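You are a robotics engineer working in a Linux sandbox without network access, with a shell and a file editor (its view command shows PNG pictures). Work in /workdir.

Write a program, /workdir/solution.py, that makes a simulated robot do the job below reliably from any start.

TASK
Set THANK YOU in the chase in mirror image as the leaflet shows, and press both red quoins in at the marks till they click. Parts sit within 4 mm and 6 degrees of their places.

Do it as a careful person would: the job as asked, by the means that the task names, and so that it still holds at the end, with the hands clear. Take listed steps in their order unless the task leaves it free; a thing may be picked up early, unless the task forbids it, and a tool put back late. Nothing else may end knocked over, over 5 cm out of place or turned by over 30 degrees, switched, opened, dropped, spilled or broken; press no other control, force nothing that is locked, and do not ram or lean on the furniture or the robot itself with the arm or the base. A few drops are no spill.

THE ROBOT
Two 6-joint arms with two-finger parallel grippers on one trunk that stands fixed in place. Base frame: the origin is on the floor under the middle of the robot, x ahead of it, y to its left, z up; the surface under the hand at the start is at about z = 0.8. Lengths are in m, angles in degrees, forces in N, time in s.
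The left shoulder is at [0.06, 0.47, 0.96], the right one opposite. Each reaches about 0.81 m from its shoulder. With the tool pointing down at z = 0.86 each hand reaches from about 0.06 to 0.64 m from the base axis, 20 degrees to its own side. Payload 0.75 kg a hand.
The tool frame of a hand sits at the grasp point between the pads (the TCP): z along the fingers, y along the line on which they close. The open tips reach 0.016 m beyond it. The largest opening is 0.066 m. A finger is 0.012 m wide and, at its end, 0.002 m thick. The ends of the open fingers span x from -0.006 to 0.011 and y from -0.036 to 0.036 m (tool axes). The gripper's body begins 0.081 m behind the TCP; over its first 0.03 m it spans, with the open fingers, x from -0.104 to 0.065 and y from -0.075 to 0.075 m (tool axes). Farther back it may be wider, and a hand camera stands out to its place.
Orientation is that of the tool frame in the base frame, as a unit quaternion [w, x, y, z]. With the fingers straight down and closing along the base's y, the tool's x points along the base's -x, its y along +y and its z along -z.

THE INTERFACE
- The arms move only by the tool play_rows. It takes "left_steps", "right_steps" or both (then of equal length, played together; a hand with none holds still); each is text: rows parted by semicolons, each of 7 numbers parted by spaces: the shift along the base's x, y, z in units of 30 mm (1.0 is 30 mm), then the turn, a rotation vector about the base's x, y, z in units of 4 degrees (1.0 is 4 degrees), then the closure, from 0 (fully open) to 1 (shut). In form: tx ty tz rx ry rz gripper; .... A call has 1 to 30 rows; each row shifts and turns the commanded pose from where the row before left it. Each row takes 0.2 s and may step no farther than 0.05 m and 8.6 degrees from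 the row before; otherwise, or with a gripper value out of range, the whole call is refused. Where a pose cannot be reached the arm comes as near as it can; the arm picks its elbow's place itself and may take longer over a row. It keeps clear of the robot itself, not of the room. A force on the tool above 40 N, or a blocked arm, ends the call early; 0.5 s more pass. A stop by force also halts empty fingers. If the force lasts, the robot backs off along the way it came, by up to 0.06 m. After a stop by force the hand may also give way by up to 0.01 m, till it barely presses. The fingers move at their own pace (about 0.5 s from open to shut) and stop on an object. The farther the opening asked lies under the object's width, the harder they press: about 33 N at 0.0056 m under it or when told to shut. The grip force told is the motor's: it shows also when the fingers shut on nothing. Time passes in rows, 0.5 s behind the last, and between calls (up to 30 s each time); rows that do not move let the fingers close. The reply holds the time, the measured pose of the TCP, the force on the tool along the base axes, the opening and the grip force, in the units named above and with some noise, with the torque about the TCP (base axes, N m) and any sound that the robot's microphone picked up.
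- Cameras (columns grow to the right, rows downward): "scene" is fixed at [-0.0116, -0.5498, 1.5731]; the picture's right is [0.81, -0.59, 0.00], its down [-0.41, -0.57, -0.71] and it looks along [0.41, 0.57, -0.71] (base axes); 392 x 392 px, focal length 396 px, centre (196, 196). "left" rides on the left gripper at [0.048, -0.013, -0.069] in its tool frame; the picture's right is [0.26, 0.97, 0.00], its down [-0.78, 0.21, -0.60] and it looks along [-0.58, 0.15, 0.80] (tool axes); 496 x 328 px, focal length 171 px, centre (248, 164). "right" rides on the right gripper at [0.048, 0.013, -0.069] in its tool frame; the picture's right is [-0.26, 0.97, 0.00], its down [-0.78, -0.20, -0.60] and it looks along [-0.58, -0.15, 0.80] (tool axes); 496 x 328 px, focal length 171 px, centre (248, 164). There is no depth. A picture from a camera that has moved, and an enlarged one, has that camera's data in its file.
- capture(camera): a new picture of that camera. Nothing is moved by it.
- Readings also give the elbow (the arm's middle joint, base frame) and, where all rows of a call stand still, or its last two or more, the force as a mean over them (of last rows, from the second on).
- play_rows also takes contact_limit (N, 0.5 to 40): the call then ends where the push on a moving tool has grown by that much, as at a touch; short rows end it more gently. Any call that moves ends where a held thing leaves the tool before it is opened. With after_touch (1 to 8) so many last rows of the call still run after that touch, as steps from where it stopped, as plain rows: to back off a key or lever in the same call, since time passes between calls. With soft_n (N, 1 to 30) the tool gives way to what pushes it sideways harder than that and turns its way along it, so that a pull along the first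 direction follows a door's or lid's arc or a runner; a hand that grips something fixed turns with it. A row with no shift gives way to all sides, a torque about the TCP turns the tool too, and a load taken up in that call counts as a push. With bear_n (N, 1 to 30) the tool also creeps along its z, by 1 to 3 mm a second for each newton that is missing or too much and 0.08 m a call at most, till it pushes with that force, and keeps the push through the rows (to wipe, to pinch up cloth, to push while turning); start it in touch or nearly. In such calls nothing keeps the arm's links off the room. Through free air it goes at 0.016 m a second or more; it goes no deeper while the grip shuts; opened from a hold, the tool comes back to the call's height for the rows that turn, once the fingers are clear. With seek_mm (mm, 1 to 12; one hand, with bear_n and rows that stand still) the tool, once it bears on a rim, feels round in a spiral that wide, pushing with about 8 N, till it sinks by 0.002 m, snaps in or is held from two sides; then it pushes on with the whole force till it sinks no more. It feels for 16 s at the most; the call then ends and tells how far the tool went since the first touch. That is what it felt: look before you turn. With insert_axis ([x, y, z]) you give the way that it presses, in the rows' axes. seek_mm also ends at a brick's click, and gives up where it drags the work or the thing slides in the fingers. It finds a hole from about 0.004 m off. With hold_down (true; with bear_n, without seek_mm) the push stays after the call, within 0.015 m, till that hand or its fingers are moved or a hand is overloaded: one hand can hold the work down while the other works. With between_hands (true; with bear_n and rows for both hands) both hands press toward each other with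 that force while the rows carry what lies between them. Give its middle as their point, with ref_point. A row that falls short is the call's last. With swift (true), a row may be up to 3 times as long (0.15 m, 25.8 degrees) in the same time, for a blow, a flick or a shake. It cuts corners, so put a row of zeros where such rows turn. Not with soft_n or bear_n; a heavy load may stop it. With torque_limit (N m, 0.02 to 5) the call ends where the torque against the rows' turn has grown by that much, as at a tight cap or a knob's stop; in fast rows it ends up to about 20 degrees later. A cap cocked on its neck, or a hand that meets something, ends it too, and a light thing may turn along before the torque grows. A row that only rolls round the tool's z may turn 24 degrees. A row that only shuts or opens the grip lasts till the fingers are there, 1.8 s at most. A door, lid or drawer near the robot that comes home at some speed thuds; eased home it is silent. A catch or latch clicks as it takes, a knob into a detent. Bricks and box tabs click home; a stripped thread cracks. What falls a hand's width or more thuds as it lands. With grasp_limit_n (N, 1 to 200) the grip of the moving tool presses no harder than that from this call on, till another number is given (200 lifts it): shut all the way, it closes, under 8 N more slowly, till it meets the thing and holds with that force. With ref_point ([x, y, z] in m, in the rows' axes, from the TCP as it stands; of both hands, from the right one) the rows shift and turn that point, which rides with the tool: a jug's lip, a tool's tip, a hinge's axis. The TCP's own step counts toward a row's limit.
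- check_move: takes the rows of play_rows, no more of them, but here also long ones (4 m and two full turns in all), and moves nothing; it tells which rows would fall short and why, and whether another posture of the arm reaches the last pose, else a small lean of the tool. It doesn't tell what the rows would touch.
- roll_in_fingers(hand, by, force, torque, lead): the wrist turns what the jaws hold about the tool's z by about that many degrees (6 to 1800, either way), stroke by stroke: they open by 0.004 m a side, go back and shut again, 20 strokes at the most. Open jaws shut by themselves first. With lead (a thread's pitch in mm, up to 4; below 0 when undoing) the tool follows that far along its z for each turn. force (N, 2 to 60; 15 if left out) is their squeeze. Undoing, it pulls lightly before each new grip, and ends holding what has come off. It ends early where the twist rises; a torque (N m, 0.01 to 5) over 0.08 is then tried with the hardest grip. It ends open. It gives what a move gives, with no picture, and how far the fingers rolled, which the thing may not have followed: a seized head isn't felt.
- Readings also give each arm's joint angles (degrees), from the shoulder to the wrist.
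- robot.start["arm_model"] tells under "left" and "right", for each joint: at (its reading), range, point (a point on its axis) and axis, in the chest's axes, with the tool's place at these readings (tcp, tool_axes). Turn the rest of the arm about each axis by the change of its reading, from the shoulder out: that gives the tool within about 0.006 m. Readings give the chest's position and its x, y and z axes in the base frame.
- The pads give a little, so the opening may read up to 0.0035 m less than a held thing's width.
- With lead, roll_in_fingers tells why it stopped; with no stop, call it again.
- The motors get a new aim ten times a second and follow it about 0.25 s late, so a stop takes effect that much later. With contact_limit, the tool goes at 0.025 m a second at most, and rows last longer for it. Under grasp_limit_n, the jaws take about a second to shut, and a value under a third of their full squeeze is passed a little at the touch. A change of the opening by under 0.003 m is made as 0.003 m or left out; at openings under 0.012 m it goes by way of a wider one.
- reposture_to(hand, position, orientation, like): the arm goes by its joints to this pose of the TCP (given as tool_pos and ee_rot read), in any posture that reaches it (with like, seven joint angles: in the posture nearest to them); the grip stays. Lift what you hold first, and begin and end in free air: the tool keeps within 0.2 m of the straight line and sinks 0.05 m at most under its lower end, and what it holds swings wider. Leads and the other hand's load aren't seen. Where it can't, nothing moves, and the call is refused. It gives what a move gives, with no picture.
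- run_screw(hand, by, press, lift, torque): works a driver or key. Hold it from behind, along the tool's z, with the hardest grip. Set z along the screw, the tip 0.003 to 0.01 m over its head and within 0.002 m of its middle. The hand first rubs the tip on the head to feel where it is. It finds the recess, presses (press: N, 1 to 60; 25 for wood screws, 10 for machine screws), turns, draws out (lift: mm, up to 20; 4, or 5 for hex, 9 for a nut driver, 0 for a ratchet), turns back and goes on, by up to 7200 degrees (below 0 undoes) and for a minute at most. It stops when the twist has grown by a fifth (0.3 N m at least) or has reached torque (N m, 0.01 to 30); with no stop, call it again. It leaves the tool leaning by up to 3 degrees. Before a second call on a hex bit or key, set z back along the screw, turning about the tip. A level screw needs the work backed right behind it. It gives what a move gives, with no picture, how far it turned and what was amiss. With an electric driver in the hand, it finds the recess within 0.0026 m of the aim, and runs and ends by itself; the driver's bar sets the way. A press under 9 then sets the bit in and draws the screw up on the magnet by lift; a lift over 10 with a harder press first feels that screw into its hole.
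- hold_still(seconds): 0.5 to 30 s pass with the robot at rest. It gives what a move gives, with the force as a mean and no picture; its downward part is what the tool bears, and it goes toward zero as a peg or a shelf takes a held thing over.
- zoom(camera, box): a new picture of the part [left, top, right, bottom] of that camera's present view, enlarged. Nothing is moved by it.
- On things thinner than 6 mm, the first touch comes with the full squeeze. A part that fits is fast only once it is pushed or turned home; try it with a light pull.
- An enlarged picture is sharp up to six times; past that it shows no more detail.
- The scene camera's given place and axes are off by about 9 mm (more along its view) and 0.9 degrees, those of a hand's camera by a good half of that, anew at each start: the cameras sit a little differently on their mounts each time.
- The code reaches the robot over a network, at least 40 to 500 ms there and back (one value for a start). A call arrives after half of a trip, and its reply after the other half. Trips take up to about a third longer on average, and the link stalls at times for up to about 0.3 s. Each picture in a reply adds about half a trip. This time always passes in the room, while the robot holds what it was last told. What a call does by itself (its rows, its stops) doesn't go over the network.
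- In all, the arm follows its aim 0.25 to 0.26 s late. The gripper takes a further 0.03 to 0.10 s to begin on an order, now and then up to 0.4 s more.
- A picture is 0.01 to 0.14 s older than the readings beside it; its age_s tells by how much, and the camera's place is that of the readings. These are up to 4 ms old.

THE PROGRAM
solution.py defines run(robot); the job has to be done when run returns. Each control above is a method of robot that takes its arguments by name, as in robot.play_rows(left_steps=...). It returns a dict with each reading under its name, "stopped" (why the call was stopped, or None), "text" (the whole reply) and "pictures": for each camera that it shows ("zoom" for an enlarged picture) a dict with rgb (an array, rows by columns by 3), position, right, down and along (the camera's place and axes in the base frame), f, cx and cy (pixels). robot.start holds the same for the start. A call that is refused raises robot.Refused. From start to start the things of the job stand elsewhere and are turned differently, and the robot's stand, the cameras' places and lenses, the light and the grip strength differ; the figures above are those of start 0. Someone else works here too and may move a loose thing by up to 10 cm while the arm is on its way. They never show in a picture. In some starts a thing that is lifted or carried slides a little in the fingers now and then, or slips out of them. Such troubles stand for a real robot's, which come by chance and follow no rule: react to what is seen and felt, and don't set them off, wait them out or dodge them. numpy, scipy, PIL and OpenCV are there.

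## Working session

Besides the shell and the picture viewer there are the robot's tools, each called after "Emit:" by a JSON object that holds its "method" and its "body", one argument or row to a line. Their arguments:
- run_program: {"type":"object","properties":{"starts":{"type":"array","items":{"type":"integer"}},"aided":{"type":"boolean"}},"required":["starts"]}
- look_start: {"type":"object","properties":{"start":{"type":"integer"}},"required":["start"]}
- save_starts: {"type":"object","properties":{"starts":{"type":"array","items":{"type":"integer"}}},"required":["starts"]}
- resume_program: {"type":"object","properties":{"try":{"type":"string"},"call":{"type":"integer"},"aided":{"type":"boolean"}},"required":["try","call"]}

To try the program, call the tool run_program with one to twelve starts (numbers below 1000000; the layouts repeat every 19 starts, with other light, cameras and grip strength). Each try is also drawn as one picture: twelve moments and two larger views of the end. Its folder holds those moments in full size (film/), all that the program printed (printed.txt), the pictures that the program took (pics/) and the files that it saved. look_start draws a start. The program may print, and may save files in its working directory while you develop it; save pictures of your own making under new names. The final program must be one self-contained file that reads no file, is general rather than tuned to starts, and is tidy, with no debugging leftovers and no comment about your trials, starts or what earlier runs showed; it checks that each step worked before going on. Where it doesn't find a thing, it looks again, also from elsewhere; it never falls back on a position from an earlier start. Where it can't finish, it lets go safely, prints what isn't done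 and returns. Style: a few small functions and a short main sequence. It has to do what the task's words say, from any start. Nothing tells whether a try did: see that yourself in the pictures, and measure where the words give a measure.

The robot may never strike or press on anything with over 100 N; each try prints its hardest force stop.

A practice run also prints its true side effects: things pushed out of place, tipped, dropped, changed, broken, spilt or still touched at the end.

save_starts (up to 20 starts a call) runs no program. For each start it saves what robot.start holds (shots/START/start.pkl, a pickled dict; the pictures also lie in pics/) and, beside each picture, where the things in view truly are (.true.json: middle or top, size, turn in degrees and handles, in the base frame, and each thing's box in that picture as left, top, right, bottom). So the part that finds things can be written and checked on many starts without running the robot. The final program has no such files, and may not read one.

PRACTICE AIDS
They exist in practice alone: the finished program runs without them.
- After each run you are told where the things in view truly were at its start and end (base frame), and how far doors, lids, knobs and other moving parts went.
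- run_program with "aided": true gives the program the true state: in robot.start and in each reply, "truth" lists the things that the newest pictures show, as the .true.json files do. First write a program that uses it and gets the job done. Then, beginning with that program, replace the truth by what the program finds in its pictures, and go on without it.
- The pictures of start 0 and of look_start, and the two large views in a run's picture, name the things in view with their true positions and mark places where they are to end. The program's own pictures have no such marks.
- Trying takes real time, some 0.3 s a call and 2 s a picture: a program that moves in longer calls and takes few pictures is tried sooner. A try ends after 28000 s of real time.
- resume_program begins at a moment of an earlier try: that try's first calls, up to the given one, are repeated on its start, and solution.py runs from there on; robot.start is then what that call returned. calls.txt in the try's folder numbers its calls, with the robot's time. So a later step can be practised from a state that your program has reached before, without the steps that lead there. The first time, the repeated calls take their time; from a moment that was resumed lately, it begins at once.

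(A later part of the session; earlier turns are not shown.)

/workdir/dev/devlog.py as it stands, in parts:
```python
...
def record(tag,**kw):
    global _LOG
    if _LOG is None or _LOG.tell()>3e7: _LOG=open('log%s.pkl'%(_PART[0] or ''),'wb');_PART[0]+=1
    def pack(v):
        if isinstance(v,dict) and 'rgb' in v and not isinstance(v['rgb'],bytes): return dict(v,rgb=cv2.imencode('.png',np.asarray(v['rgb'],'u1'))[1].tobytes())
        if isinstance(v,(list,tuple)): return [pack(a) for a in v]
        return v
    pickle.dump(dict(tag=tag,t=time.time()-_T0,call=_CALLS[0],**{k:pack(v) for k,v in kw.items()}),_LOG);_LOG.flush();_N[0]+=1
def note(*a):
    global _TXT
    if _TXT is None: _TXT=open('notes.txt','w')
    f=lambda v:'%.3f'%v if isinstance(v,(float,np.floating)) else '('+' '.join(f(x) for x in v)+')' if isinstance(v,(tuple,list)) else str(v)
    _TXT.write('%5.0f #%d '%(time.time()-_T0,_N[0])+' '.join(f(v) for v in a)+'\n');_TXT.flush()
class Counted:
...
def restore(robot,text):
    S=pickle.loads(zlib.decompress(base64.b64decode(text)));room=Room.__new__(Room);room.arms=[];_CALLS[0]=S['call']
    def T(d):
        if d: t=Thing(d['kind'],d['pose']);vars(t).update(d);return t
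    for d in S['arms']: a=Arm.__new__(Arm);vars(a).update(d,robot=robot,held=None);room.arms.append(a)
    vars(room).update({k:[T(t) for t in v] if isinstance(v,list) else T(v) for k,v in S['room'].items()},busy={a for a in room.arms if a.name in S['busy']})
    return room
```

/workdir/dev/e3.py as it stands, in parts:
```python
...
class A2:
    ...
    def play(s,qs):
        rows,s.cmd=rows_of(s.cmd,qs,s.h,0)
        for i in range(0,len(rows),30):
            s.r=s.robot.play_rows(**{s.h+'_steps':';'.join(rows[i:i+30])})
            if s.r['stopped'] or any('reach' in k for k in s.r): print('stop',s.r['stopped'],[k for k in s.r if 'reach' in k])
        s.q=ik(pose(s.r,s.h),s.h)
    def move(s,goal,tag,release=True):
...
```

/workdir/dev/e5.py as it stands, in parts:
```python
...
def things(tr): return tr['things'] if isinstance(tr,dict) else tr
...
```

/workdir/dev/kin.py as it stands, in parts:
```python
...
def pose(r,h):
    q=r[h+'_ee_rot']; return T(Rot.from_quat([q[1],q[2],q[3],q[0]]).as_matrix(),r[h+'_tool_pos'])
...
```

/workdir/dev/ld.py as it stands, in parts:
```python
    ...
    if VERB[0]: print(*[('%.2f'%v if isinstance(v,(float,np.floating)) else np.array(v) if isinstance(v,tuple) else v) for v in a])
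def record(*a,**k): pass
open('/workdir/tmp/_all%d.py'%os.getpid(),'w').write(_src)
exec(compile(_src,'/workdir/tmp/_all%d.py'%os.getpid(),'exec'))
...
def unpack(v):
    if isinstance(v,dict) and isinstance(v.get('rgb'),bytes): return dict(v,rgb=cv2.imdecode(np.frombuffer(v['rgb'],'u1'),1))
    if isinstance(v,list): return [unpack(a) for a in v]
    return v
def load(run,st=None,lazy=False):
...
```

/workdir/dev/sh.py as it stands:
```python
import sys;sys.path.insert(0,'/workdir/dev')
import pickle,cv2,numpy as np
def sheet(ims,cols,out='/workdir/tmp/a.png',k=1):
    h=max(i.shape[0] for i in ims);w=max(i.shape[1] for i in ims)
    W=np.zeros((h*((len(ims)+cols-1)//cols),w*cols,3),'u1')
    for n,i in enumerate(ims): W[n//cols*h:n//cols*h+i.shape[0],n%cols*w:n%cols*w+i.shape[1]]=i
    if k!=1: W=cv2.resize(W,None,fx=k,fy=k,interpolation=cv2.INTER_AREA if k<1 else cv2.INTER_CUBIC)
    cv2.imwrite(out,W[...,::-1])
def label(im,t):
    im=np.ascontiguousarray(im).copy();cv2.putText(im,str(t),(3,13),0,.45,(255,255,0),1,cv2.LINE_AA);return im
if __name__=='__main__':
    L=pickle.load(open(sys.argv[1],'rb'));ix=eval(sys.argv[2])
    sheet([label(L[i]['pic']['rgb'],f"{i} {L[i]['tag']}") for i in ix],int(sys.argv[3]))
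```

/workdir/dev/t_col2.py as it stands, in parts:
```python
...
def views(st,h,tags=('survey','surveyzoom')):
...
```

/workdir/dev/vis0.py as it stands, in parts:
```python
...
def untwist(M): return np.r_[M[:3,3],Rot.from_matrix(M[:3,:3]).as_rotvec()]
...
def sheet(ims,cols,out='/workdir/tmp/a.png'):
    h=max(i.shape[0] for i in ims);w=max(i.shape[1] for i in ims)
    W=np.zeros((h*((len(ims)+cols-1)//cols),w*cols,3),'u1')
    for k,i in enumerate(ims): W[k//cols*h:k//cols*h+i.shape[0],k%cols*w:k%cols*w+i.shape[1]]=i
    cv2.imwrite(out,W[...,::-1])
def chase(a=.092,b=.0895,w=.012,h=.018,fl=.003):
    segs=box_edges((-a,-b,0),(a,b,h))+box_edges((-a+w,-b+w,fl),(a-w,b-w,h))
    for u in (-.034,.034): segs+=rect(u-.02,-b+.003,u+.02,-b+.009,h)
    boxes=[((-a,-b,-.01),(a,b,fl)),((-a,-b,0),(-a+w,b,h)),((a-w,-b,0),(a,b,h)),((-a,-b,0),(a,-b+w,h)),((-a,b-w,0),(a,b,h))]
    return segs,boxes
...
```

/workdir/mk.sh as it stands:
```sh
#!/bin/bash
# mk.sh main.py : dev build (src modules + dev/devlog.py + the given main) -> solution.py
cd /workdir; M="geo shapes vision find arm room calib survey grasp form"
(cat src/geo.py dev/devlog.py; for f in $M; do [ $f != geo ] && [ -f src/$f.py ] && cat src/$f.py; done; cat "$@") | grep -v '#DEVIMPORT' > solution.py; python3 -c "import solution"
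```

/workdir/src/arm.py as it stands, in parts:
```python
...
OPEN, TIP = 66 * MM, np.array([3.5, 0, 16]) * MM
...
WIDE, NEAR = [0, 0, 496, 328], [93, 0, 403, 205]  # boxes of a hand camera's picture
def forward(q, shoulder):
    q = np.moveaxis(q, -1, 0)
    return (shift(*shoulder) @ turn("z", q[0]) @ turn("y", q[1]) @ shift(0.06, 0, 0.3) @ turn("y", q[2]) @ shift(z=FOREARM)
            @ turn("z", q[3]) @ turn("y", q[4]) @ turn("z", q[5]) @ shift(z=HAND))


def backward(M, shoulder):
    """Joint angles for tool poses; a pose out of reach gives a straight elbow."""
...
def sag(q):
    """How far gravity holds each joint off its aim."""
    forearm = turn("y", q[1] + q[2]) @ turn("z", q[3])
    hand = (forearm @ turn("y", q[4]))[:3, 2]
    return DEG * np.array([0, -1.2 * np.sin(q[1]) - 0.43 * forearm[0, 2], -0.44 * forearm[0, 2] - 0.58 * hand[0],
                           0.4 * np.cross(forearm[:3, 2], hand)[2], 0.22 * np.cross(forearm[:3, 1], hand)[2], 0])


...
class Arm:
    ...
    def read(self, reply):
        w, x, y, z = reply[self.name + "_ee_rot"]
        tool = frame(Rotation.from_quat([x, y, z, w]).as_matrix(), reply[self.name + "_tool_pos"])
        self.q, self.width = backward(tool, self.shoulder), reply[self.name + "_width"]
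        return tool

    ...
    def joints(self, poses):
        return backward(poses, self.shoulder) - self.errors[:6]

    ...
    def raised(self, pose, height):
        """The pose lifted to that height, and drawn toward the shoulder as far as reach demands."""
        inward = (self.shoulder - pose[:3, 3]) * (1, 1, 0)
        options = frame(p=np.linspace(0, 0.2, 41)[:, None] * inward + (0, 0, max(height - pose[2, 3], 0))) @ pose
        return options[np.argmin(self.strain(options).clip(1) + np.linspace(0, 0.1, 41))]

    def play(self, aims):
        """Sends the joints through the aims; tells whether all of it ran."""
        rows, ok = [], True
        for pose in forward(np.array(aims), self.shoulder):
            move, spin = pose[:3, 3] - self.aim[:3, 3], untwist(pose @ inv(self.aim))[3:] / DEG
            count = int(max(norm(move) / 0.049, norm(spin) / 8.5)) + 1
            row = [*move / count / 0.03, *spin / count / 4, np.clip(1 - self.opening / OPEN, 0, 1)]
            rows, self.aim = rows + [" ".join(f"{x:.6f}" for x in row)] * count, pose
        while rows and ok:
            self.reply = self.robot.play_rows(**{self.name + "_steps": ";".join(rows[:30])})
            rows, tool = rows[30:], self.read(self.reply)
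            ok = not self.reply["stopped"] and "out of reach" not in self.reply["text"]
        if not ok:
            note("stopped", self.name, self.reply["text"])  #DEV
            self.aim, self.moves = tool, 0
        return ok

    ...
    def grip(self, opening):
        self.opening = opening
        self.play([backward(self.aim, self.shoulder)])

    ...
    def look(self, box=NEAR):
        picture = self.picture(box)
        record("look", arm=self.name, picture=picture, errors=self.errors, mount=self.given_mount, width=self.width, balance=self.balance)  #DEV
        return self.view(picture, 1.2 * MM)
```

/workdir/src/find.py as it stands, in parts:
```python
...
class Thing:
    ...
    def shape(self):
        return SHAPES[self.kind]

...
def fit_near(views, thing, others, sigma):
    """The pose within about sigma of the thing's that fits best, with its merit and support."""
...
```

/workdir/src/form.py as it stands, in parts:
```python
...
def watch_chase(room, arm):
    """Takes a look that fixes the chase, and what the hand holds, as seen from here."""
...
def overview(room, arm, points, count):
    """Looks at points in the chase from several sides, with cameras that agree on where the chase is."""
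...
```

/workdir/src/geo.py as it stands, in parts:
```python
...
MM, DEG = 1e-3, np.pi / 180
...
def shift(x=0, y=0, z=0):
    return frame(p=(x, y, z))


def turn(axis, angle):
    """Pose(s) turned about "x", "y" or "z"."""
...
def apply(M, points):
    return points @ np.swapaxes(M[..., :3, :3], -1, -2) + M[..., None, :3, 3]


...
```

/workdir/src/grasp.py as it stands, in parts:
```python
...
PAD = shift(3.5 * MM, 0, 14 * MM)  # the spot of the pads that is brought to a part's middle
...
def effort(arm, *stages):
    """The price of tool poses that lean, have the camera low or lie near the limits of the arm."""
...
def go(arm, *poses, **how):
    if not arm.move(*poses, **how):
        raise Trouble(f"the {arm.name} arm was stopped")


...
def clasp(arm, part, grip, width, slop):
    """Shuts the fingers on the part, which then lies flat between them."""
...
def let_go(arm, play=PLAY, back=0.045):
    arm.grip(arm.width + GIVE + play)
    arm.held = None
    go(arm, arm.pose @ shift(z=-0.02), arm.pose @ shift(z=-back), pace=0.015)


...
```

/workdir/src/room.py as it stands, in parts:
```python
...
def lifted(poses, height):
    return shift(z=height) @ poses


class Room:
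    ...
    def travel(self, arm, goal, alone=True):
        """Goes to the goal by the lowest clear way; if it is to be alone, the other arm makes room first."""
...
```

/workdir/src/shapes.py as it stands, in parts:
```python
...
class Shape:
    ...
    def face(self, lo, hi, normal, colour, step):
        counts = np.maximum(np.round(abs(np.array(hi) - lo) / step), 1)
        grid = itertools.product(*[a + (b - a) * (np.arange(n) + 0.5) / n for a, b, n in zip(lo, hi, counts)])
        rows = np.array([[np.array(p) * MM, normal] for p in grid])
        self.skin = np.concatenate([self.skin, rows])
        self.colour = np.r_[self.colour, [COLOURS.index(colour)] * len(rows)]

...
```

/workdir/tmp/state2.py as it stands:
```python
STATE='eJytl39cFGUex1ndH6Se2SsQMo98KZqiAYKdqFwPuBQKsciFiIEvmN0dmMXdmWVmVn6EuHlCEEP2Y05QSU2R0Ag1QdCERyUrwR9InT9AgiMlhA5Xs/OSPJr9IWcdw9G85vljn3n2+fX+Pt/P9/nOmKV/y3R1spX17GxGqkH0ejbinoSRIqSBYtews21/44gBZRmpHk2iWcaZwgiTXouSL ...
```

```bash
cd /workdir && ls -la runs/002_start16 runs/003_start16 runs/004_start16 runs/005_start16 | head -50; cat dev/e1.py dev/base.py | head -70; grep -rn -i "click" runs/*/printed.txt runs/*/notes.txt 2>/dev/null | head
```

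```text
runs/002_start16:
total 900
drwxr-xr-x  2 agent agent   4096 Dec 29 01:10 .
drwxr-xr-x 62 agent agent   4096 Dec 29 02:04 ..
-rw-r--r--  1 agent agent     78 Jan  1  1970 calls.txt
-rw-r--r--  1 agent agent 900837 Jan  1  1970 film.png
-rw-r--r--  1 agent agent   3212 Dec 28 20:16 printed.txt
-rw-r--r--  1 agent agent    341 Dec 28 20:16 solution.py

runs/003_start16:
total 1028
drwxr-xr-x  2 agent agent    4096 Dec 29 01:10 .
drwxr-xr-x 62 agent agent    4096 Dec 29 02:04 ..
-rw-r--r--  1 agent agent     243 Jan  1  1970 calls.txt
-rw-r--r--  1 agent agent 1031141 Jan  1  1970 film.png
-rw-r--r--  1 agent agent    2808 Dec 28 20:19 printed.txt
-rw-r--r--  1 agent agent    1451 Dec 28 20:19 solution.py

runs/004_start16:
total 1220
drwxr-xr-x  2 agent agent    4096 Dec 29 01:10 .
drwxr-xr-x 62 agent agent    4096 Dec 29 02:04 ..
-rw-r--r--  1 agent agent     943 Jan  1  1970 calls.txt
-rw-r--r--  1 agent agent 1220865 Jan  1  1970 film.png
-rw-r--r--  1 agent agent    5903 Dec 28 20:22 printed.txt
-rw-r--r--  1 agent agent    2545 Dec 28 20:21 solution.py

runs/005_start16:
total 1420
drwxr-xr-x  2 agent agent    4096 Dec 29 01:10 .
drwxr-xr-x 62 agent agent    4096 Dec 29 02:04 ..
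-rw-r--r--  1 agent agent    2196 Jan  1  1970 calls.txt
-rw-r--r--  1 agent agent 1218423 Jan  1  1970 film.png
-rw-r--r--  1 agent agent  216543 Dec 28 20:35 log.pkl
-rw-r--r--  1 agent agent       0 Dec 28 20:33 printed.txt
-rw-r--r--  1 agent agent    2361 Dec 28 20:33 solution.py
import time,pickle
DOWN=np.diag([-1.,1,-1])
LOG=[]
class Arm:
    def __init__(s,robot,h): s.robot=robot;s.h=h;s.r=robot.start;s.cmd=pose(s.r,h)
    def go(s,M,g=0,step=.03,tag='',**kw):
        d=M[:3,3]-s.cmd[:3,3]; w=Rot.from_matrix(M[:3,:3]@s.cmd[:3,:3].T).as_rotvec(degrees=True)
        n=int(max(np.linalg.norm(d)/step,np.linalg.norm(w)/8))+1
        row=' '.join('%.5f'%v for v in [*(d/n/0.03),*(w/n/4),g])
        s.r=s.robot.play_rows(**{s.h+'_steps':';'.join([row]*n)},**kw); s.cmd=M.copy()
        LOG.append((s.h,tag,M.copy(),{k:v for k,v in s.r.items() if k!='pictures'}))
    def wait(s,t):
        s.r=s.robot.hold_still(seconds=t)
        LOG.append((s.h,'wait',s.cmd.copy(),{k:v for k,v in s.r.items() if k!='pictures'}))
def run(robot):
    R=Arm(robot,'right');R.go(T(DOWN,[.33,-.3,1.0]))
    A=Arm(robot,'left')
    M=T(DOWN,[.42,.12,.92]);A.go(M)
    for t in (1,2,5,10): A.wait(t)
    q=ik(M,'left')
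    for j in range(6):
        for d in [.5]*6+[-.5]*8+[3,0,-2]:
            q[j]+=np.radians(d); A.go(fk(q,'left'),tag='j%d'%j)
    A.wait(5)
    pickle.dump(LOG,open('log.pkl','wb'))
import time,pickle
DOWN=np.diag([-1.,1,-1])
LOG=[]
rad=np.radians
def tool(p,yaw=0,tilt=0,roll=0): return T(rz(rad(yaw))@rx(rad(roll))@ry(-rad(tilt))@DOWN,p)
def lean(p,h,yaw=0,tilt=0):
    az=np.arctan2(p[1]-SH[h][1],p[0]-SH[h][0])
    return T(rz(az)@ry(-rad(tilt))@rz(-az)@rz(rad(yaw))@DOWN,p)
class Arm:
    def __init__(s,robot,h): s.robot=robot;s.h=h;s.r=robot.start;s.cmd=pose(s.r,h);s.g=0
    def go(s,M,g=None,step=.03,tag='',**kw):
        if g is not None: s.g=g
        d=M[:3,3]-s.cmd[:3,3]; w=Rot.from_matrix(M[:3,:3]@s.cmd[:3,:3].T).as_rotvec(degrees=True)
        n=int(max(np.linalg.norm(d)/step,np.linalg.norm(w)/8))+1
        row=' '.join('%.5f'%v for v in [*(d/n/0.03),*(w/n/4),s.g])
        s.r=s.robot.play_rows(**{s.h+'_steps':';'.join([row]*n)},**kw); s.cmd=M.copy()
        if s.r['stopped']: print(s.r['stopped'])
        LOG.append((s.h,tag,M.copy(),{k:v for k,v in s.r.items() if k!='pictures'}))
    def wait(s,t):
        s.r=s.robot.hold_still(seconds=t)
        LOG.append((s.h,'wait',s.cmd.copy(),{k:v for k,v in s.r.items() if k!='pictures'}))
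    def pic(s,box=None,tag='',cam=None):
        cam=cam or s.h
        p=s.robot.capture(camera=cam)['pictures'][cam] if box is None else s.robot.zoom(camera=cam,box=box)['pictures']['zoom']
        LOG.append((s.h,'pic'+tag,s.cmd.copy(),dict({k:v for k,v in s.r.items() if k!='pictures'},pic=p)))
def save(): pickle.dump(LOG,open('log.pkl','wb'))
```

```bash
cd /workdir
cat > dev/e8.py <<'E'
STIFF=np.array([.75,5,4.1,.18,.65,.18])/DEG
def wake(robot):
    room=restore(Counted(robot),STATE);r=robot.hold_still(seconds=.5)
    for a in room.arms:
        tool=a.read(r);a.aim=forward(a.q+sag(a.q),a.shoulder);a.moves=0;a.opening=a.width
    return room
def run(robot):
    try:
        room=wake(robot);arm=room.arms[0];arm.opening=OPEN
        for x,y in [(290,150),(320,200),(260,200),(290,250),(240,250)]:
            record('leaf',picture=robot.zoom(camera='scene',box=[x,y,x+70,y+70])['pictures']['zoom'])
        for k in range(2): arm.move(arm.raised(arm.pose,.93+.01*k))
        for q in room.placed[:-3:-1]:
            arm.opening=0
            T=[shift(0,0,34.3*MM)@turn('z',y*DEG)@turn('y',np.pi)@shift(*-TIP) for y in range(0,360,90)]
            P=q.pose@np.array(T);P=P[np.argmin(effort(arm,P,lifted(P,.03)))];off=inv(room.chase.pose)@P
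            room.travel(arm,lifted(P,.03));watch_chase(room,arm);P=room.chase.pose@off
            arm.move(lifted(P,.008),pace=.008);arm.move(lifted(P,0),pace=.008,touch=True)
            q0=arm.joints(P);J=np.array([(forward(q0+1e-5*e,arm.shoulder)-forward(q0,arm.shoulder))@np.r_[TIP,1] for e in np.eye(6)])[:,:3]/1e-5
            for n in range(4,60,4):
                aim=q0+sag(q0)+J@(0,0,-n)/STIFF
                ok=arm.play([aim]*4)
                r=arm.reply;record('press',q=arm.q,aim=backward(arm.aim,arm.shoulder),F=r['left_wrist_force'],M=r['left_ft_torque'])
                note('press',n,((arm.pose-P)[:3,3]/MM).round(1),r['left_wrist_force'],[l for l in r['text'].split('\n') if not l.startswith(('right','chest','left','time'))],[k for k in r if not k.startswith(('right','chest','left','time'))])
                if not ok or 'click' in r['text'] or norm((arm.pose-P)[:2,3])>.008: break
            arm.look(WIDE);arm.move(lifted(P,.04));arm.grip(OPEN);views=[]
            for k in range(2):
                room.face(arm,apply(q.pose,q.shape.hull),views,.11);views.append(watch_chase(room,arm));arm.look()
    except Exception as e: note(traceback.format_exc());print('error',e)
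E
./mk.sh tmp/state2.py dev/e8.py
```

```text
(no output)
```

Emit:
{"method": "resume_program", "body": {
  "try": "018_start122",
  "call": 503,
  "aided": true
}}

```text
start 122: the program ran to its end; ended at 1464 s after 56 calls; force stops 2, the hardest at 41 N; side effects: none; picture: runs/022_start122/film.png
truly, at the start (base frame, m): printing chase middle [0.458, 0.015, 0.809], turned 174.0 degrees; letter t block middle [0.574, 0.292, 0.82], turned -40.0 degrees; letter h block middle [0.409, 0.198, 0.82], turned -3.0 degrees; letter a block middle [0.461, 0.274, 0.82], turned -19.0 degrees; letter n block middle [0.473, 0.459, 0.82], turned -24.0 degrees; letter k block middle [0.488, 0.348, 0.82], turned -94.0 degrees; heart block middle [0.509, 0.226, 0.82], turned -6.0 degrees; letter y block middle [0.4, 0.325, 0.82], turned 129.0 degrees; letter o block middle [0.505, 0.158, 0.819], turned -147.0 degrees; letter u block middle [0.609, 0.453, 0.814], turned 78.0 degrees; heart block middle [0.614, 0.239, 0.813], turned 14.0 degrees; long side stick middle [0.48, -0.13, 0.817], turned 0.0 degrees; long side stick middle [0.48, -0.33, 0.817], turned 0.0 degrees; diamond border middle [0.369, -0.309, 0.812], turned -91.0 degrees; diamond border middle [0.447, -0.446, 0.816], turned 164.0 degrees; pale spacer stick middle [0.42, -0.163, 0.817], turned -2.0 degrees
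truly, at the end (base frame, m): printing chase middle [0.459, 0.009, 0.809], turned 175.0 degrees; letter h block middle [0.428, -0.026, 0.82], turned 175.0 degrees; letter a block middle [0.455, -0.028, 0.82], turned 175.0 degrees; letter n block middle [0.482, -0.031, 0.82], turned 175.0 degrees; letter k block middle [0.509, -0.033, 0.82], turned 175.0 degrees; heart block middle [0.513, 0.011, 0.82], turned 175.0 degrees; letter y block middle [0.433, 0.017, 0.82], turned 175.0 degrees; letter o block middle [0.46, 0.015, 0.82], turned 175.0 degrees; letter u block middle [0.487, 0.013, 0.82], turned 175.0 degrees; heart block middle [0.407, 0.02, 0.82], turned 175.0 degrees; long side stick middle [0.532, 0.003, 0.817], turned 85.0 degrees; diamond border middle [0.463, 0.049, 0.82], turned 175.0 degrees; diamond border middle [0.453, -0.062, 0.82], turned -5.0 degrees; pale spacer stick middle [0.454, -0.05, 0.817], turned 175.0 degrees; pale spacer stick middle [0.458, -0.007, 0.817], turned -5.0 degrees; pale spacer stick middle [0.462, 0.037, 0.817], turned -5.0 degrees
```

```bash
cd /workdir; grep -v -e travel -e track runs/022_start122/notes.txt | cut -c1-400; cat > dev/t_q.py <<'E'
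from ld import *
L=load(22,122,lazy=True)
ims=[]
for i,l in enumerate(L):
    if l['tag']=='leaf':
        p=unpack(l['picture']);ims.append(label(cv2.resize(p['rgb'],None,fx=1.3,fy=1.3,interpolation=cv2.INTER_CUBIC),str(i)))
sheet(ims,3)
for l in L:
    if l['tag']=='press': print((l['aim']-l['q']-sag(l['q']))/DEG,l['F'],l['M'],l['q']/DEG)
E
python3 dev/t_q.py
```

```text
   22 #14 press 4 [ 0.3 -0.2  2.8] (6.900 -6.400 5.900) () (stopped text truth pictures)
   25 #15 press 8 [ 0.3 -0.1  2.9] (-2.300 2.800 5.400) () (stopped text truth pictures)
   29 #16 press 12 [ 0.3 -0.1  2.8] (3.900 -4.500 13.300) () (stopped text truth pictures)
   33 #17 press 16 [ 0.3 -0.   2.8] (-0.200 -0.900 15.200) () (stopped text truth pictures)
   36 #18 press 20 [ 0.4 -0.   2.8] (-0.600 2.100 18.500) () (stopped text truth pictures)
   40 #19 press 24 [ 0.4 -0.   2.7] (7.200 -7.200 24.300) () (stopped text truth pictures)
   44 #20 press 28 [0.4 0.1 2.8] (0.400 0.100 25.100) () (stopped text truth pictures)
   47 #21 press 32 [0.5 0.1 2.7] (3.000 -3.100 29.400) () (stopped text truth pictures)
   51 #22 press 36 [0.5 0.2 2.7] (6.600 -6.900 35.200) () (stopped text truth pictures)
   53 #22 stopped left time_s: 1409.0
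left_tool_pos: [0.427, 0.0811, 0.8604]
left_ee_rot: [0.002, 0.999, -0.037, -0.001]
left_wrist_force: [-2.7, 2.9, 0.1]
left_mean force: [7.24, -7.4, 37.86]
left_ft_torque: [-0.17, -0.1, -0.03]
left_width: 0.0
left_grip_force: 0.5
left_joint angles: [46.6, 42.3, 0.0, 63.6, 0.2, 74.0, -137.8]
left_elbow: [0.2291, 0.291, 1.142]
right_tool_pos: [0.2787, -0.41, 1.0203]
right_ee_rot: [0.024, 0.003, 0.999, 0.036]
right_wrist_force: [-1.0, 0.7, 0.0]
right_mean force: [-0.61, 0.37, -0.29]
right_ft_torque: [-0.01, 0.06, 0.02]
right_width: 0.0425
right_grip_force: 0.1
right_joint angles: [12.2, -27.1, 0.0, 123.8, 3.6, 79.9, 11.9]
right_elbow: [-0.022, -0.488, 1.2539]
left joints allow a turn about the tool's z of: [30.0, -310.0]
chest position: [-0.0, -0.0001, 0.96]
chest axes: [[1.0, 0.0, 0.0], [0.0, 1.0, 0.0], [0.0, 0.0, 1.0]]
stops so far: 1, the hardest at 40 N
stopped in row 3 (left hand): the force on the tool passed its limit at 40 N (the readings are from after the stop); the commanded pose is now the measured one
   53 #23 press 40 [-0.1 -0.7  3.5] (-2.700 2.900 0.100) (stops so far: 1, the hardest at 40 N stopped in row 3 (left hand): the force on the tool passed its limit at 40 N (the readings are from after the stop); the commanded pose is now the measured one) (stopped text stops so far stopped in row 3 (left hand) truth pictures)
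   76 #43 press 4 [-0.2 -0.2  2.2] (12.400 -11.500 7.500) (stops so far: 1, the hardest at 40 N) (stopped text stops so far truth pictures)
   79 #44 press 8 [-0.2 -0.1  2.2] (-9.700 7.400 4.100) (stops so far: 1, the hardest at 40 N) (stopped text stops so far truth pictures)
   82 #45 press 12 [-0.1 -0.1  2.1] (11.800 -9.800 13.900) (stops so far: 1, the hardest at 40 N) (stopped text stops so far truth pictures)
   86 #46 press 16 [-0.1 -0.1  2.1] (9.400 -8.200 15.400) (stops so far: 1, the hardest at 40 N) (stopped text stops so far truth pictures)
   89 #47 press 20 [-0.1 -0.1  2.1] (9.700 -7.500 20.500) (stops so far: 1, the hardest at 40 N) (stopped text stops so far truth pictures)
   92 #48 press 24 [-0.1 -0.   2.1] (-9.900 9.000 18.900) (stops so far: 1, the hardest at 40 N) (stopped text stops so far truth pictures)
   95 #49 press 28 [ 0.1 -0.   2.1] (3.300 -3.400 27.000) (stops so far: 1, the hardest at 40 N) (stopped text stops so far truth pictures)
   98 #50 press 32 [ 0.2 -0.   2. ] (13.300 -13.300 34.200) (stops so far: 1, the hardest at 40 N) (stopped text stops so far truth pictures)
  102 #51 press 36 [0.1 0.1 2.1] (-11.400 11.200 27.900) (stops so far: 1, the hardest at 40 N) (stopped text stops so far truth pictures)
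  105 #51 stopped left time_s: 1445.5
left_tool_pos: [0.4951, 0.0754, 0.86]
left_ee_rot: [0.003, 0.999, -0.039, 0.001]
left_wrist_force: [12.2, -10.6, 2.8]
left_mean force: [3.6, -2.63, 36.39]
left_ft_torque: [0.17, 0.2, 0.0]
left_width: 0.0
left_grip_force: 0.5
left_joint angles: [42.2, 58.4, 0.0, 33.0, 0.1, 88.4, -142.4]
left_elbow: [0.273, 0.2781, 1.067]
right_tool_pos: [0.2787, -0.41, 1.0203]
right_ee_rot: [0.024, 0.003, 0.999, 0.036]
right_wrist_force: [0.3, -0.4, 0.6]
right_mean force: [-0.16, -0.84, 0.08]
right_ft_torque: [0.03, 0.01, -0.04]
right_width: 0.0425
right_grip_force: 0.1
right_joint angles: [12.2, -27.1, 0.0, 123.8, 3.6, 79.9, 11.9]
right_elbow: [-0.022, -0.488, 1.2539]
left joints allow a turn about the tool's z of: [30.0, -310.0]
chest position: [-0.0, -0.0002, 0.96]
chest axes: [[1.0, 0.0, 0.0], [0.0, 1.0, 0.0001], [0.0, -0.0001, 1.0]]
stops so far: 2, the hardest at 41 N
stopped in row 3 (left hand): the force on the tool passed its limit at 41 N (the readings are from after the stop); the commanded pose is now the measured one
  105 #52 press 40 [-0.  -0.7  2.5] (12.200 -10.600 2.800) (stops so far: 2, the hardest at 41 N stopped in row 3 (left hand): the force on the tool passed its limit at 41 N (the readings are from after the stop); the commanded pose is now the measured one) (stopped text stops so far stopped in row 3 (left hand) truth pictures)
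[-0.03  0.63  0.46  0.02 -0.23  0.03] [6.9, -6.4, 5.9] [0.19, 0.18, 0.02] [-46.59  42.37  63.40   0.00  74.39 137.65]
[-0.04  1.08  0.72 -0.04 -0.22  0.02] [-2.3, 2.8, 5.4] [-0.2, -0.15, -0.01] [-46.58  42.34  63.42   0.00  74.39 137.66]
[-0.04  1.51  0.99 -0.09 -0.20  0.02] [3.9, -4.5, 13.3] [0.25, 0.01, 0.01] [-46.58  42.35  63.43   0.00  74.38 137.66]
[-0.05  2.08  1.00 -0.15  0.09  0.02] [-0.2, -0.9, 15.2] [-0.1, -0.2, -0.05] [-46.58  42.20  63.70   0.00  74.09 137.67]
[-0.06  2.49  1.32 -0.20  0.09  0.01] [-0.6, 2.1, 18.5] [-0.09, -0.09, -0.02] [-46.57  42.22  63.67   0.00  74.11 137.67]
[-0.06  2.92  1.59 -0.26  0.11  0.01] [7.2, -7.2, 24.3] [0.22, 0.11, -0.05] [-46.57  42.23  63.68   0.00  74.09 137.67]
[-0.12  3.37  1.85 -0.15  0.12 -0.10] [0.4, 0.1, 25.1] [-0.13, -0.28, -0.02] [-46.50  42.20  63.70  -0.17  74.10 137.79]
[-0.13  3.78  2.16 -0.20  0.13 -0.11] [3.0, -3.1, 29.4] [0.08, -0.31, -0.04] [-46.49  42.23  63.68  -0.17  74.09 137.80]
[-0.17  4.28  2.29 -0.17  0.29 -0.17] [6.6, -6.9, 35.2] [0.13, -0.14, 0.01] [-46.46  42.15  63.83  -0.25  73.95 137.86]
[ 0.00  1.22  0.42  0.00  0.00  0.00] [-2.7, 2.9, 0.1] [-0.17, -0.1, -0.03] [-46.57  42.15  63.66  -0.25  74.11 137.74]
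[-0.01  0.62  0.41  0.07 -0.17 -0.01] [12.4, -11.5, 7.5] [0.2, 0.16, 0.01] [-42.13  58.76  32.11  -0.15  89.30 142.35]
[ 0.01  1.61 -0.32 -0.03  0.59  0.01] [-9.7, 7.4, 4.1] [-0.18, -0.19, 0.0] [-42.15  58.24  33.13  -0.09  88.55 142.33]
[-0.01  2.32 -0.51 -0.06  1.01  0.00] [11.8, -9.8, 13.9] [0.23, 0.16, 0.01] [-42.13  58.00  33.62  -0.10  88.14 142.34]
[-0.03  2.32  0.71 -0.05  0.32 -0.03] [9.4, -8.2, 15.4] [0.09, 0.06, -0.03] [-42.11  58.47  32.69  -0.16  88.85 142.37]
[-0.03  2.80  1.00 -0.09  0.33 -0.03] [9.7, -7.5, 20.5] [0.19, -0.04, -0.02] [-42.11  58.47  32.69  -0.16  88.85 142.37]
[-0.07  3.15  1.54 -0.06  0.13 -0.06] [-9.9, 9.0, 18.9] [-0.22, -0.44, 0.02] [-42.07  58.60  32.45  -0.23  89.05 142.40]
[-0.10  3.71  1.65 -0.02  0.31 -0.10] [3.3, -3.4, 27.0] [0.09, -0.21, -0.01] [-42.04  58.50  32.64  -0.32  88.89 142.44]
[-0.08  4.30  1.69 -0.14  0.54 -0.08] [13.3, -13.3, 34.2] [0.13, -0.07, 0.0] [-42.06  58.39  32.89  -0.25  88.67 142.42]
[-0.11  4.69  2.17 -0.11  0.36 -0.10] [-11.4, 11.2, 27.9] [-0.29, -0.42, -0.04] [-42.03  58.47  32.70  -0.32  88.86 142.45]
[ 0.00  1.45  0.44  0.00  0.00  0.00] [12.2, -10.6, 2.8] [0.17, 0.2, 0.0] [-42.14  58.10  33.35  -0.19  88.24 142.34]
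```

View /workdir/tmp/a.png

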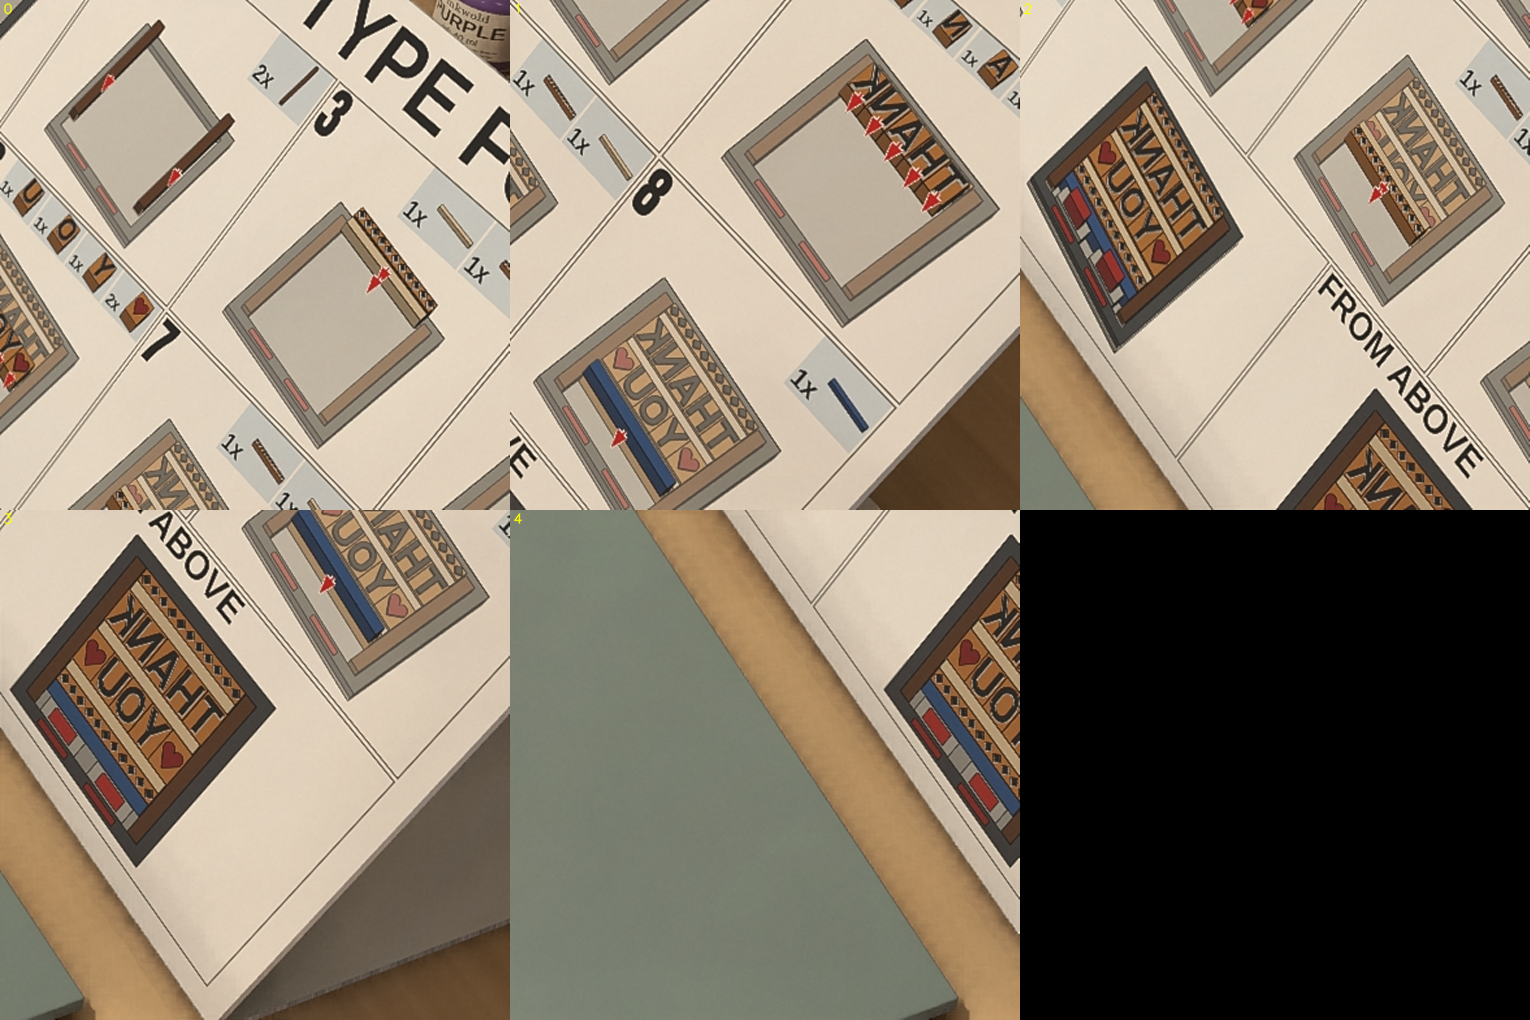

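```bash
cd /workdir && python3 - <<'E'
import re
s=open('src/arm.py').read()
s=s.replace('''            ok = not self.reply["stopped"] and "out of reach" not in self.reply["text"]
''','''            ok = not self.reply["stopped"] and "out of reach" not in self.reply["text"]
            heard(self.reply)  #DEV
''').replace('''note("stopped", self.name, self.reply["text"])  #DEV''','''note("stopped", self.name, self.reply["text"].split("\\n")[-1])  #DEV''')
open('src/arm.py','w').write(s)
s=open('dev/devlog.py').read()
s+='''def heard(r):
    odd=[l for l in r['text'].split('\\n') if l and not l.startswith(('right','chest','left','time','stops so far'))]
    if odd: note('HEARD',odd)
'''
open('dev/devlog.py','w').write(s)
s=open('dev/ld.py').read().replace("def record(*a,**k): pass","def record(*a,**k): pass\ndef heard(r): pass");open('dev/ld.py','w').write(s)
E
cat > dev/e9.py <<'E'
STIFF=np.array([.75,5,4.1,.18,.65,.18])/DEG
def wake(robot):
    room=restore(Counted(robot),STATE);r=robot.hold_still(seconds=.5)
    for a in room.arms:
        tool=a.read(r);a.aim=forward(a.q+sag(a.q),a.shoulder);a.moves=0;a.opening=a.width
    return room
def bear(arm,point,forces):
    q0=arm.q;P=arm.pose;p=inv(P)@np.r_[point,1]
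    J=np.array([(forward(q0+1e-5*e,arm.shoulder)-forward(q0,arm.shoulder))@p for e in np.eye(6)])[:,:3]/1e-5
    for F in forces:
        ok=arm.play([q0+sag(q0)+J@F/STIFF]*4);r=arm.reply
        note('bear',F,((arm.pose-P)[:3,3]/MM).round(1),r['left_wrist_force'],arm.width/MM)
        if not ok or 'click' in r['text']: break
    arm.play([arm.q+sag(arm.q)]*2)
    return 'click' in r['text']
def run(robot):
    try:
        room=wake(robot);arm=room.arms[0];arm.opening=OPEN
        for k in range(2): arm.move(arm.raised(arm.pose,.93+.01*k))
        for q in room.placed[:-3:-1]:
            home=inv(room.chase.pose)@q.pose;home[:2,3]=np.sign(home[0,3])*.034,-.0685;note('home',home)
            views=overview(room,arm,apply(q.pose,q.shape.hull),2);q.pose=fit_near(views,q,room.things(q,room.clutter),np.r_[3*MM,3*MM,MM,2*DEG,DEG,2*DEG])[0]
            note('quoin at',untwist(inv(room.chase.pose)@q.pose)/np.repeat([MM,DEG],3))
            G=np.array([shift(0,0,24*MM)@turn('z',y*DEG)@turn('y',np.pi)@inv(PAD) for y in (90,270)]);G=G[np.argmin(effort(arm,q.pose@G))]
            arm.opening=.045;off=inv(room.chase.pose)@q.pose
            room.travel(arm,lifted(q.pose@G,.03));watch_chase(room,arm);go(arm,lifted(q.pose@G,.01),q.pose@G,pace=.01)
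            clasp(arm,q,G,.0304,1)
            bear(arm,q.middle,[(0,0,f) for f in (3,6,9,12)])
            watch_chase(room,arm);note('pulled',untwist(inv(room.chase.pose)@q.pose)/np.repeat([MM,DEG],3))
            if (inv(room.chase.pose)@q.pose)[2,3]<.0105: let_go(arm);continue
            for du,dv in [(0,-1),(0,-3),(1.5,-1),(-1.5,-1),(0,1.5)]:
                P=room.chase.pose@shift(du*MM,dv*MM)@home
                go(arm,lifted(P@arm.held.grip,.007),pace=.007,touch=True);go(arm,lifted(P@arm.held.grip,-.001),pace=.007,touch=True)
                watch_chase(room,arm);note('set',du,dv,untwist(inv(room.chase.pose)@q.pose)/np.repeat([MM,DEG],3))
                c=bear(arm,q.middle,[(0,0,-f) for f in (8,16,22,28,33)])
                watch_chase(room,arm);note('pressed',c,untwist(inv(room.chase.pose)@q.pose)/np.repeat([MM,DEG],3))
                if c: break
            let_go(arm);views=[]
            for k in range(2):
                room.face(arm,apply(q.pose,q.shape.hull),views,.11);views.append(watch_chase(room,arm));arm.look()
    except Exception as e: note(traceback.format_exc());print('error',e)
E
./mk.sh tmp/state2.py dev/e9.py
```

```text
(no output)
```

Emit:
{"method": "resume_program", "body": {
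  "try": "018_start122",
  "call": 503
}}

```text
start 122: the program ran to its end; ended at 1463 s after 69 calls; force stops 0; side effects: none; picture: runs/023_start122/film.png
truly, at the start (base frame, m): printing chase middle [0.458, 0.015, 0.809], turned 174.0 degrees; letter t block middle [0.574, 0.292, 0.82], turned -40.0 degrees; letter h block middle [0.409, 0.198, 0.82], turned -3.0 degrees; letter a block middle [0.461, 0.274, 0.82], turned -19.0 degrees; letter n block middle [0.473, 0.459, 0.82], turned -24.0 degrees; letter k block middle [0.488, 0.348, 0.82], turned -94.0 degrees; heart block middle [0.509, 0.226, 0.82], turned -6.0 degrees; letter y block middle [0.4, 0.325, 0.82], turned 129.0 degrees; letter o block middle [0.505, 0.158, 0.819], turned -147.0 degrees; letter u block middle [0.609, 0.453, 0.814], turned 78.0 degrees; heart block middle [0.614, 0.239, 0.813], turned 14.0 degrees; long side stick middle [0.48, -0.13, 0.817], turned 0.0 degrees; long side stick middle [0.48, -0.33, 0.817], turned 0.0 degrees; diamond border middle [0.369, -0.309, 0.812], turned -91.0 degrees; diamond border middle [0.447, -0.446, 0.816], turned 164.0 degrees; pale spacer stick middle [0.42, -0.163, 0.817], turned -2.0 degrees
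truly, at the end (base frame, m): printing chase middle [0.455, 0.014, 0.809], turned 176.0 degrees; letter h block middle [0.425, -0.022, 0.82], turned 176.0 degrees; letter a block middle [0.452, -0.024, 0.82], turned 176.0 degrees; letter n block middle [0.479, -0.026, 0.82], turned 176.0 degrees; letter k block middle [0.506, -0.028, 0.82], turned 176.0 degrees; heart block middle [0.509, 0.016, 0.82], turned 176.0 degrees; letter y block middle [0.429, 0.022, 0.82], turned 176.0 degrees; letter o block middle [0.456, 0.02, 0.82], turned 176.0 degrees; letter u block middle [0.483, 0.018, 0.82], turned 176.0 degrees; heart block middle [0.403, 0.024, 0.82], turned 176.0 degrees; long side stick middle [0.529, 0.008, 0.817], turned 86.0 degrees; long side stick middle [0.382, 0.019, 0.817], turned -94.0 degrees; diamond border middle [0.459, 0.053, 0.82], turned 176.0 degrees; diamond border middle [0.45, -0.057, 0.82], turned -4.0 degrees; pale spacer stick middle [0.451, -0.046, 0.817], turned 176.0 degrees; pale spacer stick middle [0.454, -0.002, 0.817], turned -4.0 degrees
error there is no pose to look from
```

```bash
cd /workdir; grep -v -e travel -e track runs/023_start122/notes.txt | cut -c1-250
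```

```text
    3 #2 home [[ 1.     -0.      0.      0.034 ]
 [ 0.      1.      0.     -0.0685]
 [ 0.      0.      1.      0.008 ]
 [ 0.      0.      0.      1.    ]]
    7 #10 quoin at [ 32.7369 -67.1492   8.5156  -1.1949   0.271    0.9796]
   14 #15 clasp quoin 30.500 [-0.4 -0.2  0.3 -0.  -0.1  0. ]
   17 #15 bear (0 0 3) [-0.3  1.1  1.6] (-4.800 4.800 0.500) 29.000
   21 #15 bear (0 0 6) [-0.4  0.9  2.4] (-6.900 7.400 -4.200) 29.000
   24 #15 bear (0 0 9) [-0.4  0.8  2.9] (-6.200 6.300 -3.300) 29.000
   28 #15 bear (0 0 12) [ 3.1 -1.4  6.9] (1.000 -0.200 -4.800) 29.000
   31 #19 pulled [ 28.7815 -65.5116  15.7744  -0.1479   0.7959   0.6943]
   41 #25 set 0 -1 [ 33.9558 -67.6586   9.9168   0.0045   0.1493  -0.011 ]
   45 #25 bear (0 0 -8) [0.1 0.2 0. ] (1.400 -1.600 4.900) 29.000
   48 #25 bear (0 0 -16) [ 0.   0.3 -0.3] (1.900 -2.700 12.300) 29.000
   51 #25 bear (0 0 -22) [-0.2  0.4 -0.8] (-1.600 2.000 17.300) 29.000
   55 #25 bear (0 0 -28) [-0.4  0.5 -1. ] (0.000 0.800 22.700) 29.000
   58 #25 HEARD (heard: snap)
   58 #25 bear (0 0 -33) [-0.2  0.7 -1.7] (8.300 -8.300 27.500) 29.000
   61 #29 pressed False [ 34.2335 -68.806    8.9963  -0.0316   0.333    0.2352]
   70 #35 set 0 -3 [ 35.2503 -69.9349   8.9403   0.0244   0.0587   0.3474]
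   73 #35 bear (0 0 -8) [ 0.1  0.1 -0.1] (2.700 -2.800 5.700) 29.000
   77 #35 bear (0 0 -16) [ 0.1  0.2 -0.1] (1.200 -1.100 12.100) 29.000
   80 #35 bear (0 0 -22) [ 0.2  0.2 -0.2] (-0.800 -0.500 18.800) 29.000
   83 #35 bear (0 0 -28) [ 0.3  0.2 -0.3] (2.700 -3.900 26.000) 29.000
   87 #35 bear (0 0 -33) [ 0.3  0.3 -0.3] (4.500 -5.700 31.000) 29.000
   90 #39 pressed False [ 34.1224 -69.0109   9.0033   0.0252   0.2339   0.0986]
  100 #45 set 1.500 -1 [ 35.8806 -69.5881   9.0391  -1.3116  -0.1987   0.2383]
  104 #45 bear (0 0 -8) [ 0. -0.  0.] (2.200 -2.600 6.300) 29.000
  107 #45 bear (0 0 -16) [-0. -0.  0.] (2.900 -4.000 13.700) 29.000
  110 #45 bear (0 0 -22) [ 0.   0.1 -0.1] (8.200 -7.900 18.800) 29.000
  113 #45 bear (0 0 -28) [ 0.1  0.2 -0.1] (-1.700 0.100 22.300) 29.000
  117 #45 bear (0 0 -33) [ 0.1  0.2 -0.2] (5.700 -4.700 29.100) 29.000
  120 #49 pressed False [ 33.9773 -68.2953   8.3863   0.4415   0.0456   0.0908]
  129 #55 set -1.500 -1 [ 34.8626 -71.148    8.9624  -1.3225  -0.3621  -0.0694]
  133 #55 bear (0 0 -8) [-0.2  0.2 -0. ] (-3.400 3.200 0.900) 29.000
  137 #55 bear (0 0 -16) [-0.1  0.2 -0.1] (6.000 -6.000 13.500) 29.000
  140 #55 bear (0 0 -22) [-0.1  0.3 -0.1] (1.200 0.000 19.000) 29.000
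  143 #55 bear (0 0 -28) [ 0.1  0.3 -0.2] (8.400 -8.100 27.900) 29.000
  146 #55 bear (0 0 -33) [ 0.1  0.3 -0.3] (6.800 -6.600 32.800) 29.000
  149 #59 pressed False [ 34.6372 -68.9328   9.2009  -0.7917  -0.1074   0.1297]
  156 #65 set 0 1.500 [ 34.0044 -67.7989   8.7      0.3714  -0.1028   0.1144]
  158 #65 bear (0 0 -8) [ 0.   0.1 -0. ] (7.500 -7.100 7.100) 29.000
  161 #65 bear (0 0 -16) [ 0.   0.1 -0.1] (2.700 -3.200 13.000) 29.000
  163 #65 bear (0 0 -22) [ 0.1  0.2 -0.1] (-1.800 0.700 16.700) 29.000
  166 #65 bear (0 0 -28) [ 0.1  0.3 -0.2] (1.300 -1.000 21.900) 29.000
  169 #65 bear (0 0 -33) [ 0.2  0.3 -0.2] (6.900 -7.700 30.300) 29.000
  172 #69 pressed False [ 34.0001 -68.8905   8.9297  -0.1981   0.116    0.2069]
  176 #70 Traceback (most recent call last):
  File "solution.py", line 1709, in run
    room.face(arm,apply(q.pose,q.shape.hull),views,.11);views.append(watch_chase(room,arm));arm.look()
    ~~~~~~~~~^^^^^^^^^^^^^^^^^^^^^^^^^^^^^^^^^^^^^^^^^^
  File "solution.py", line 927, in face
    raise Trouble("there is no pose to look from")
<run_path>.Trouble: there is no pose to look from
```

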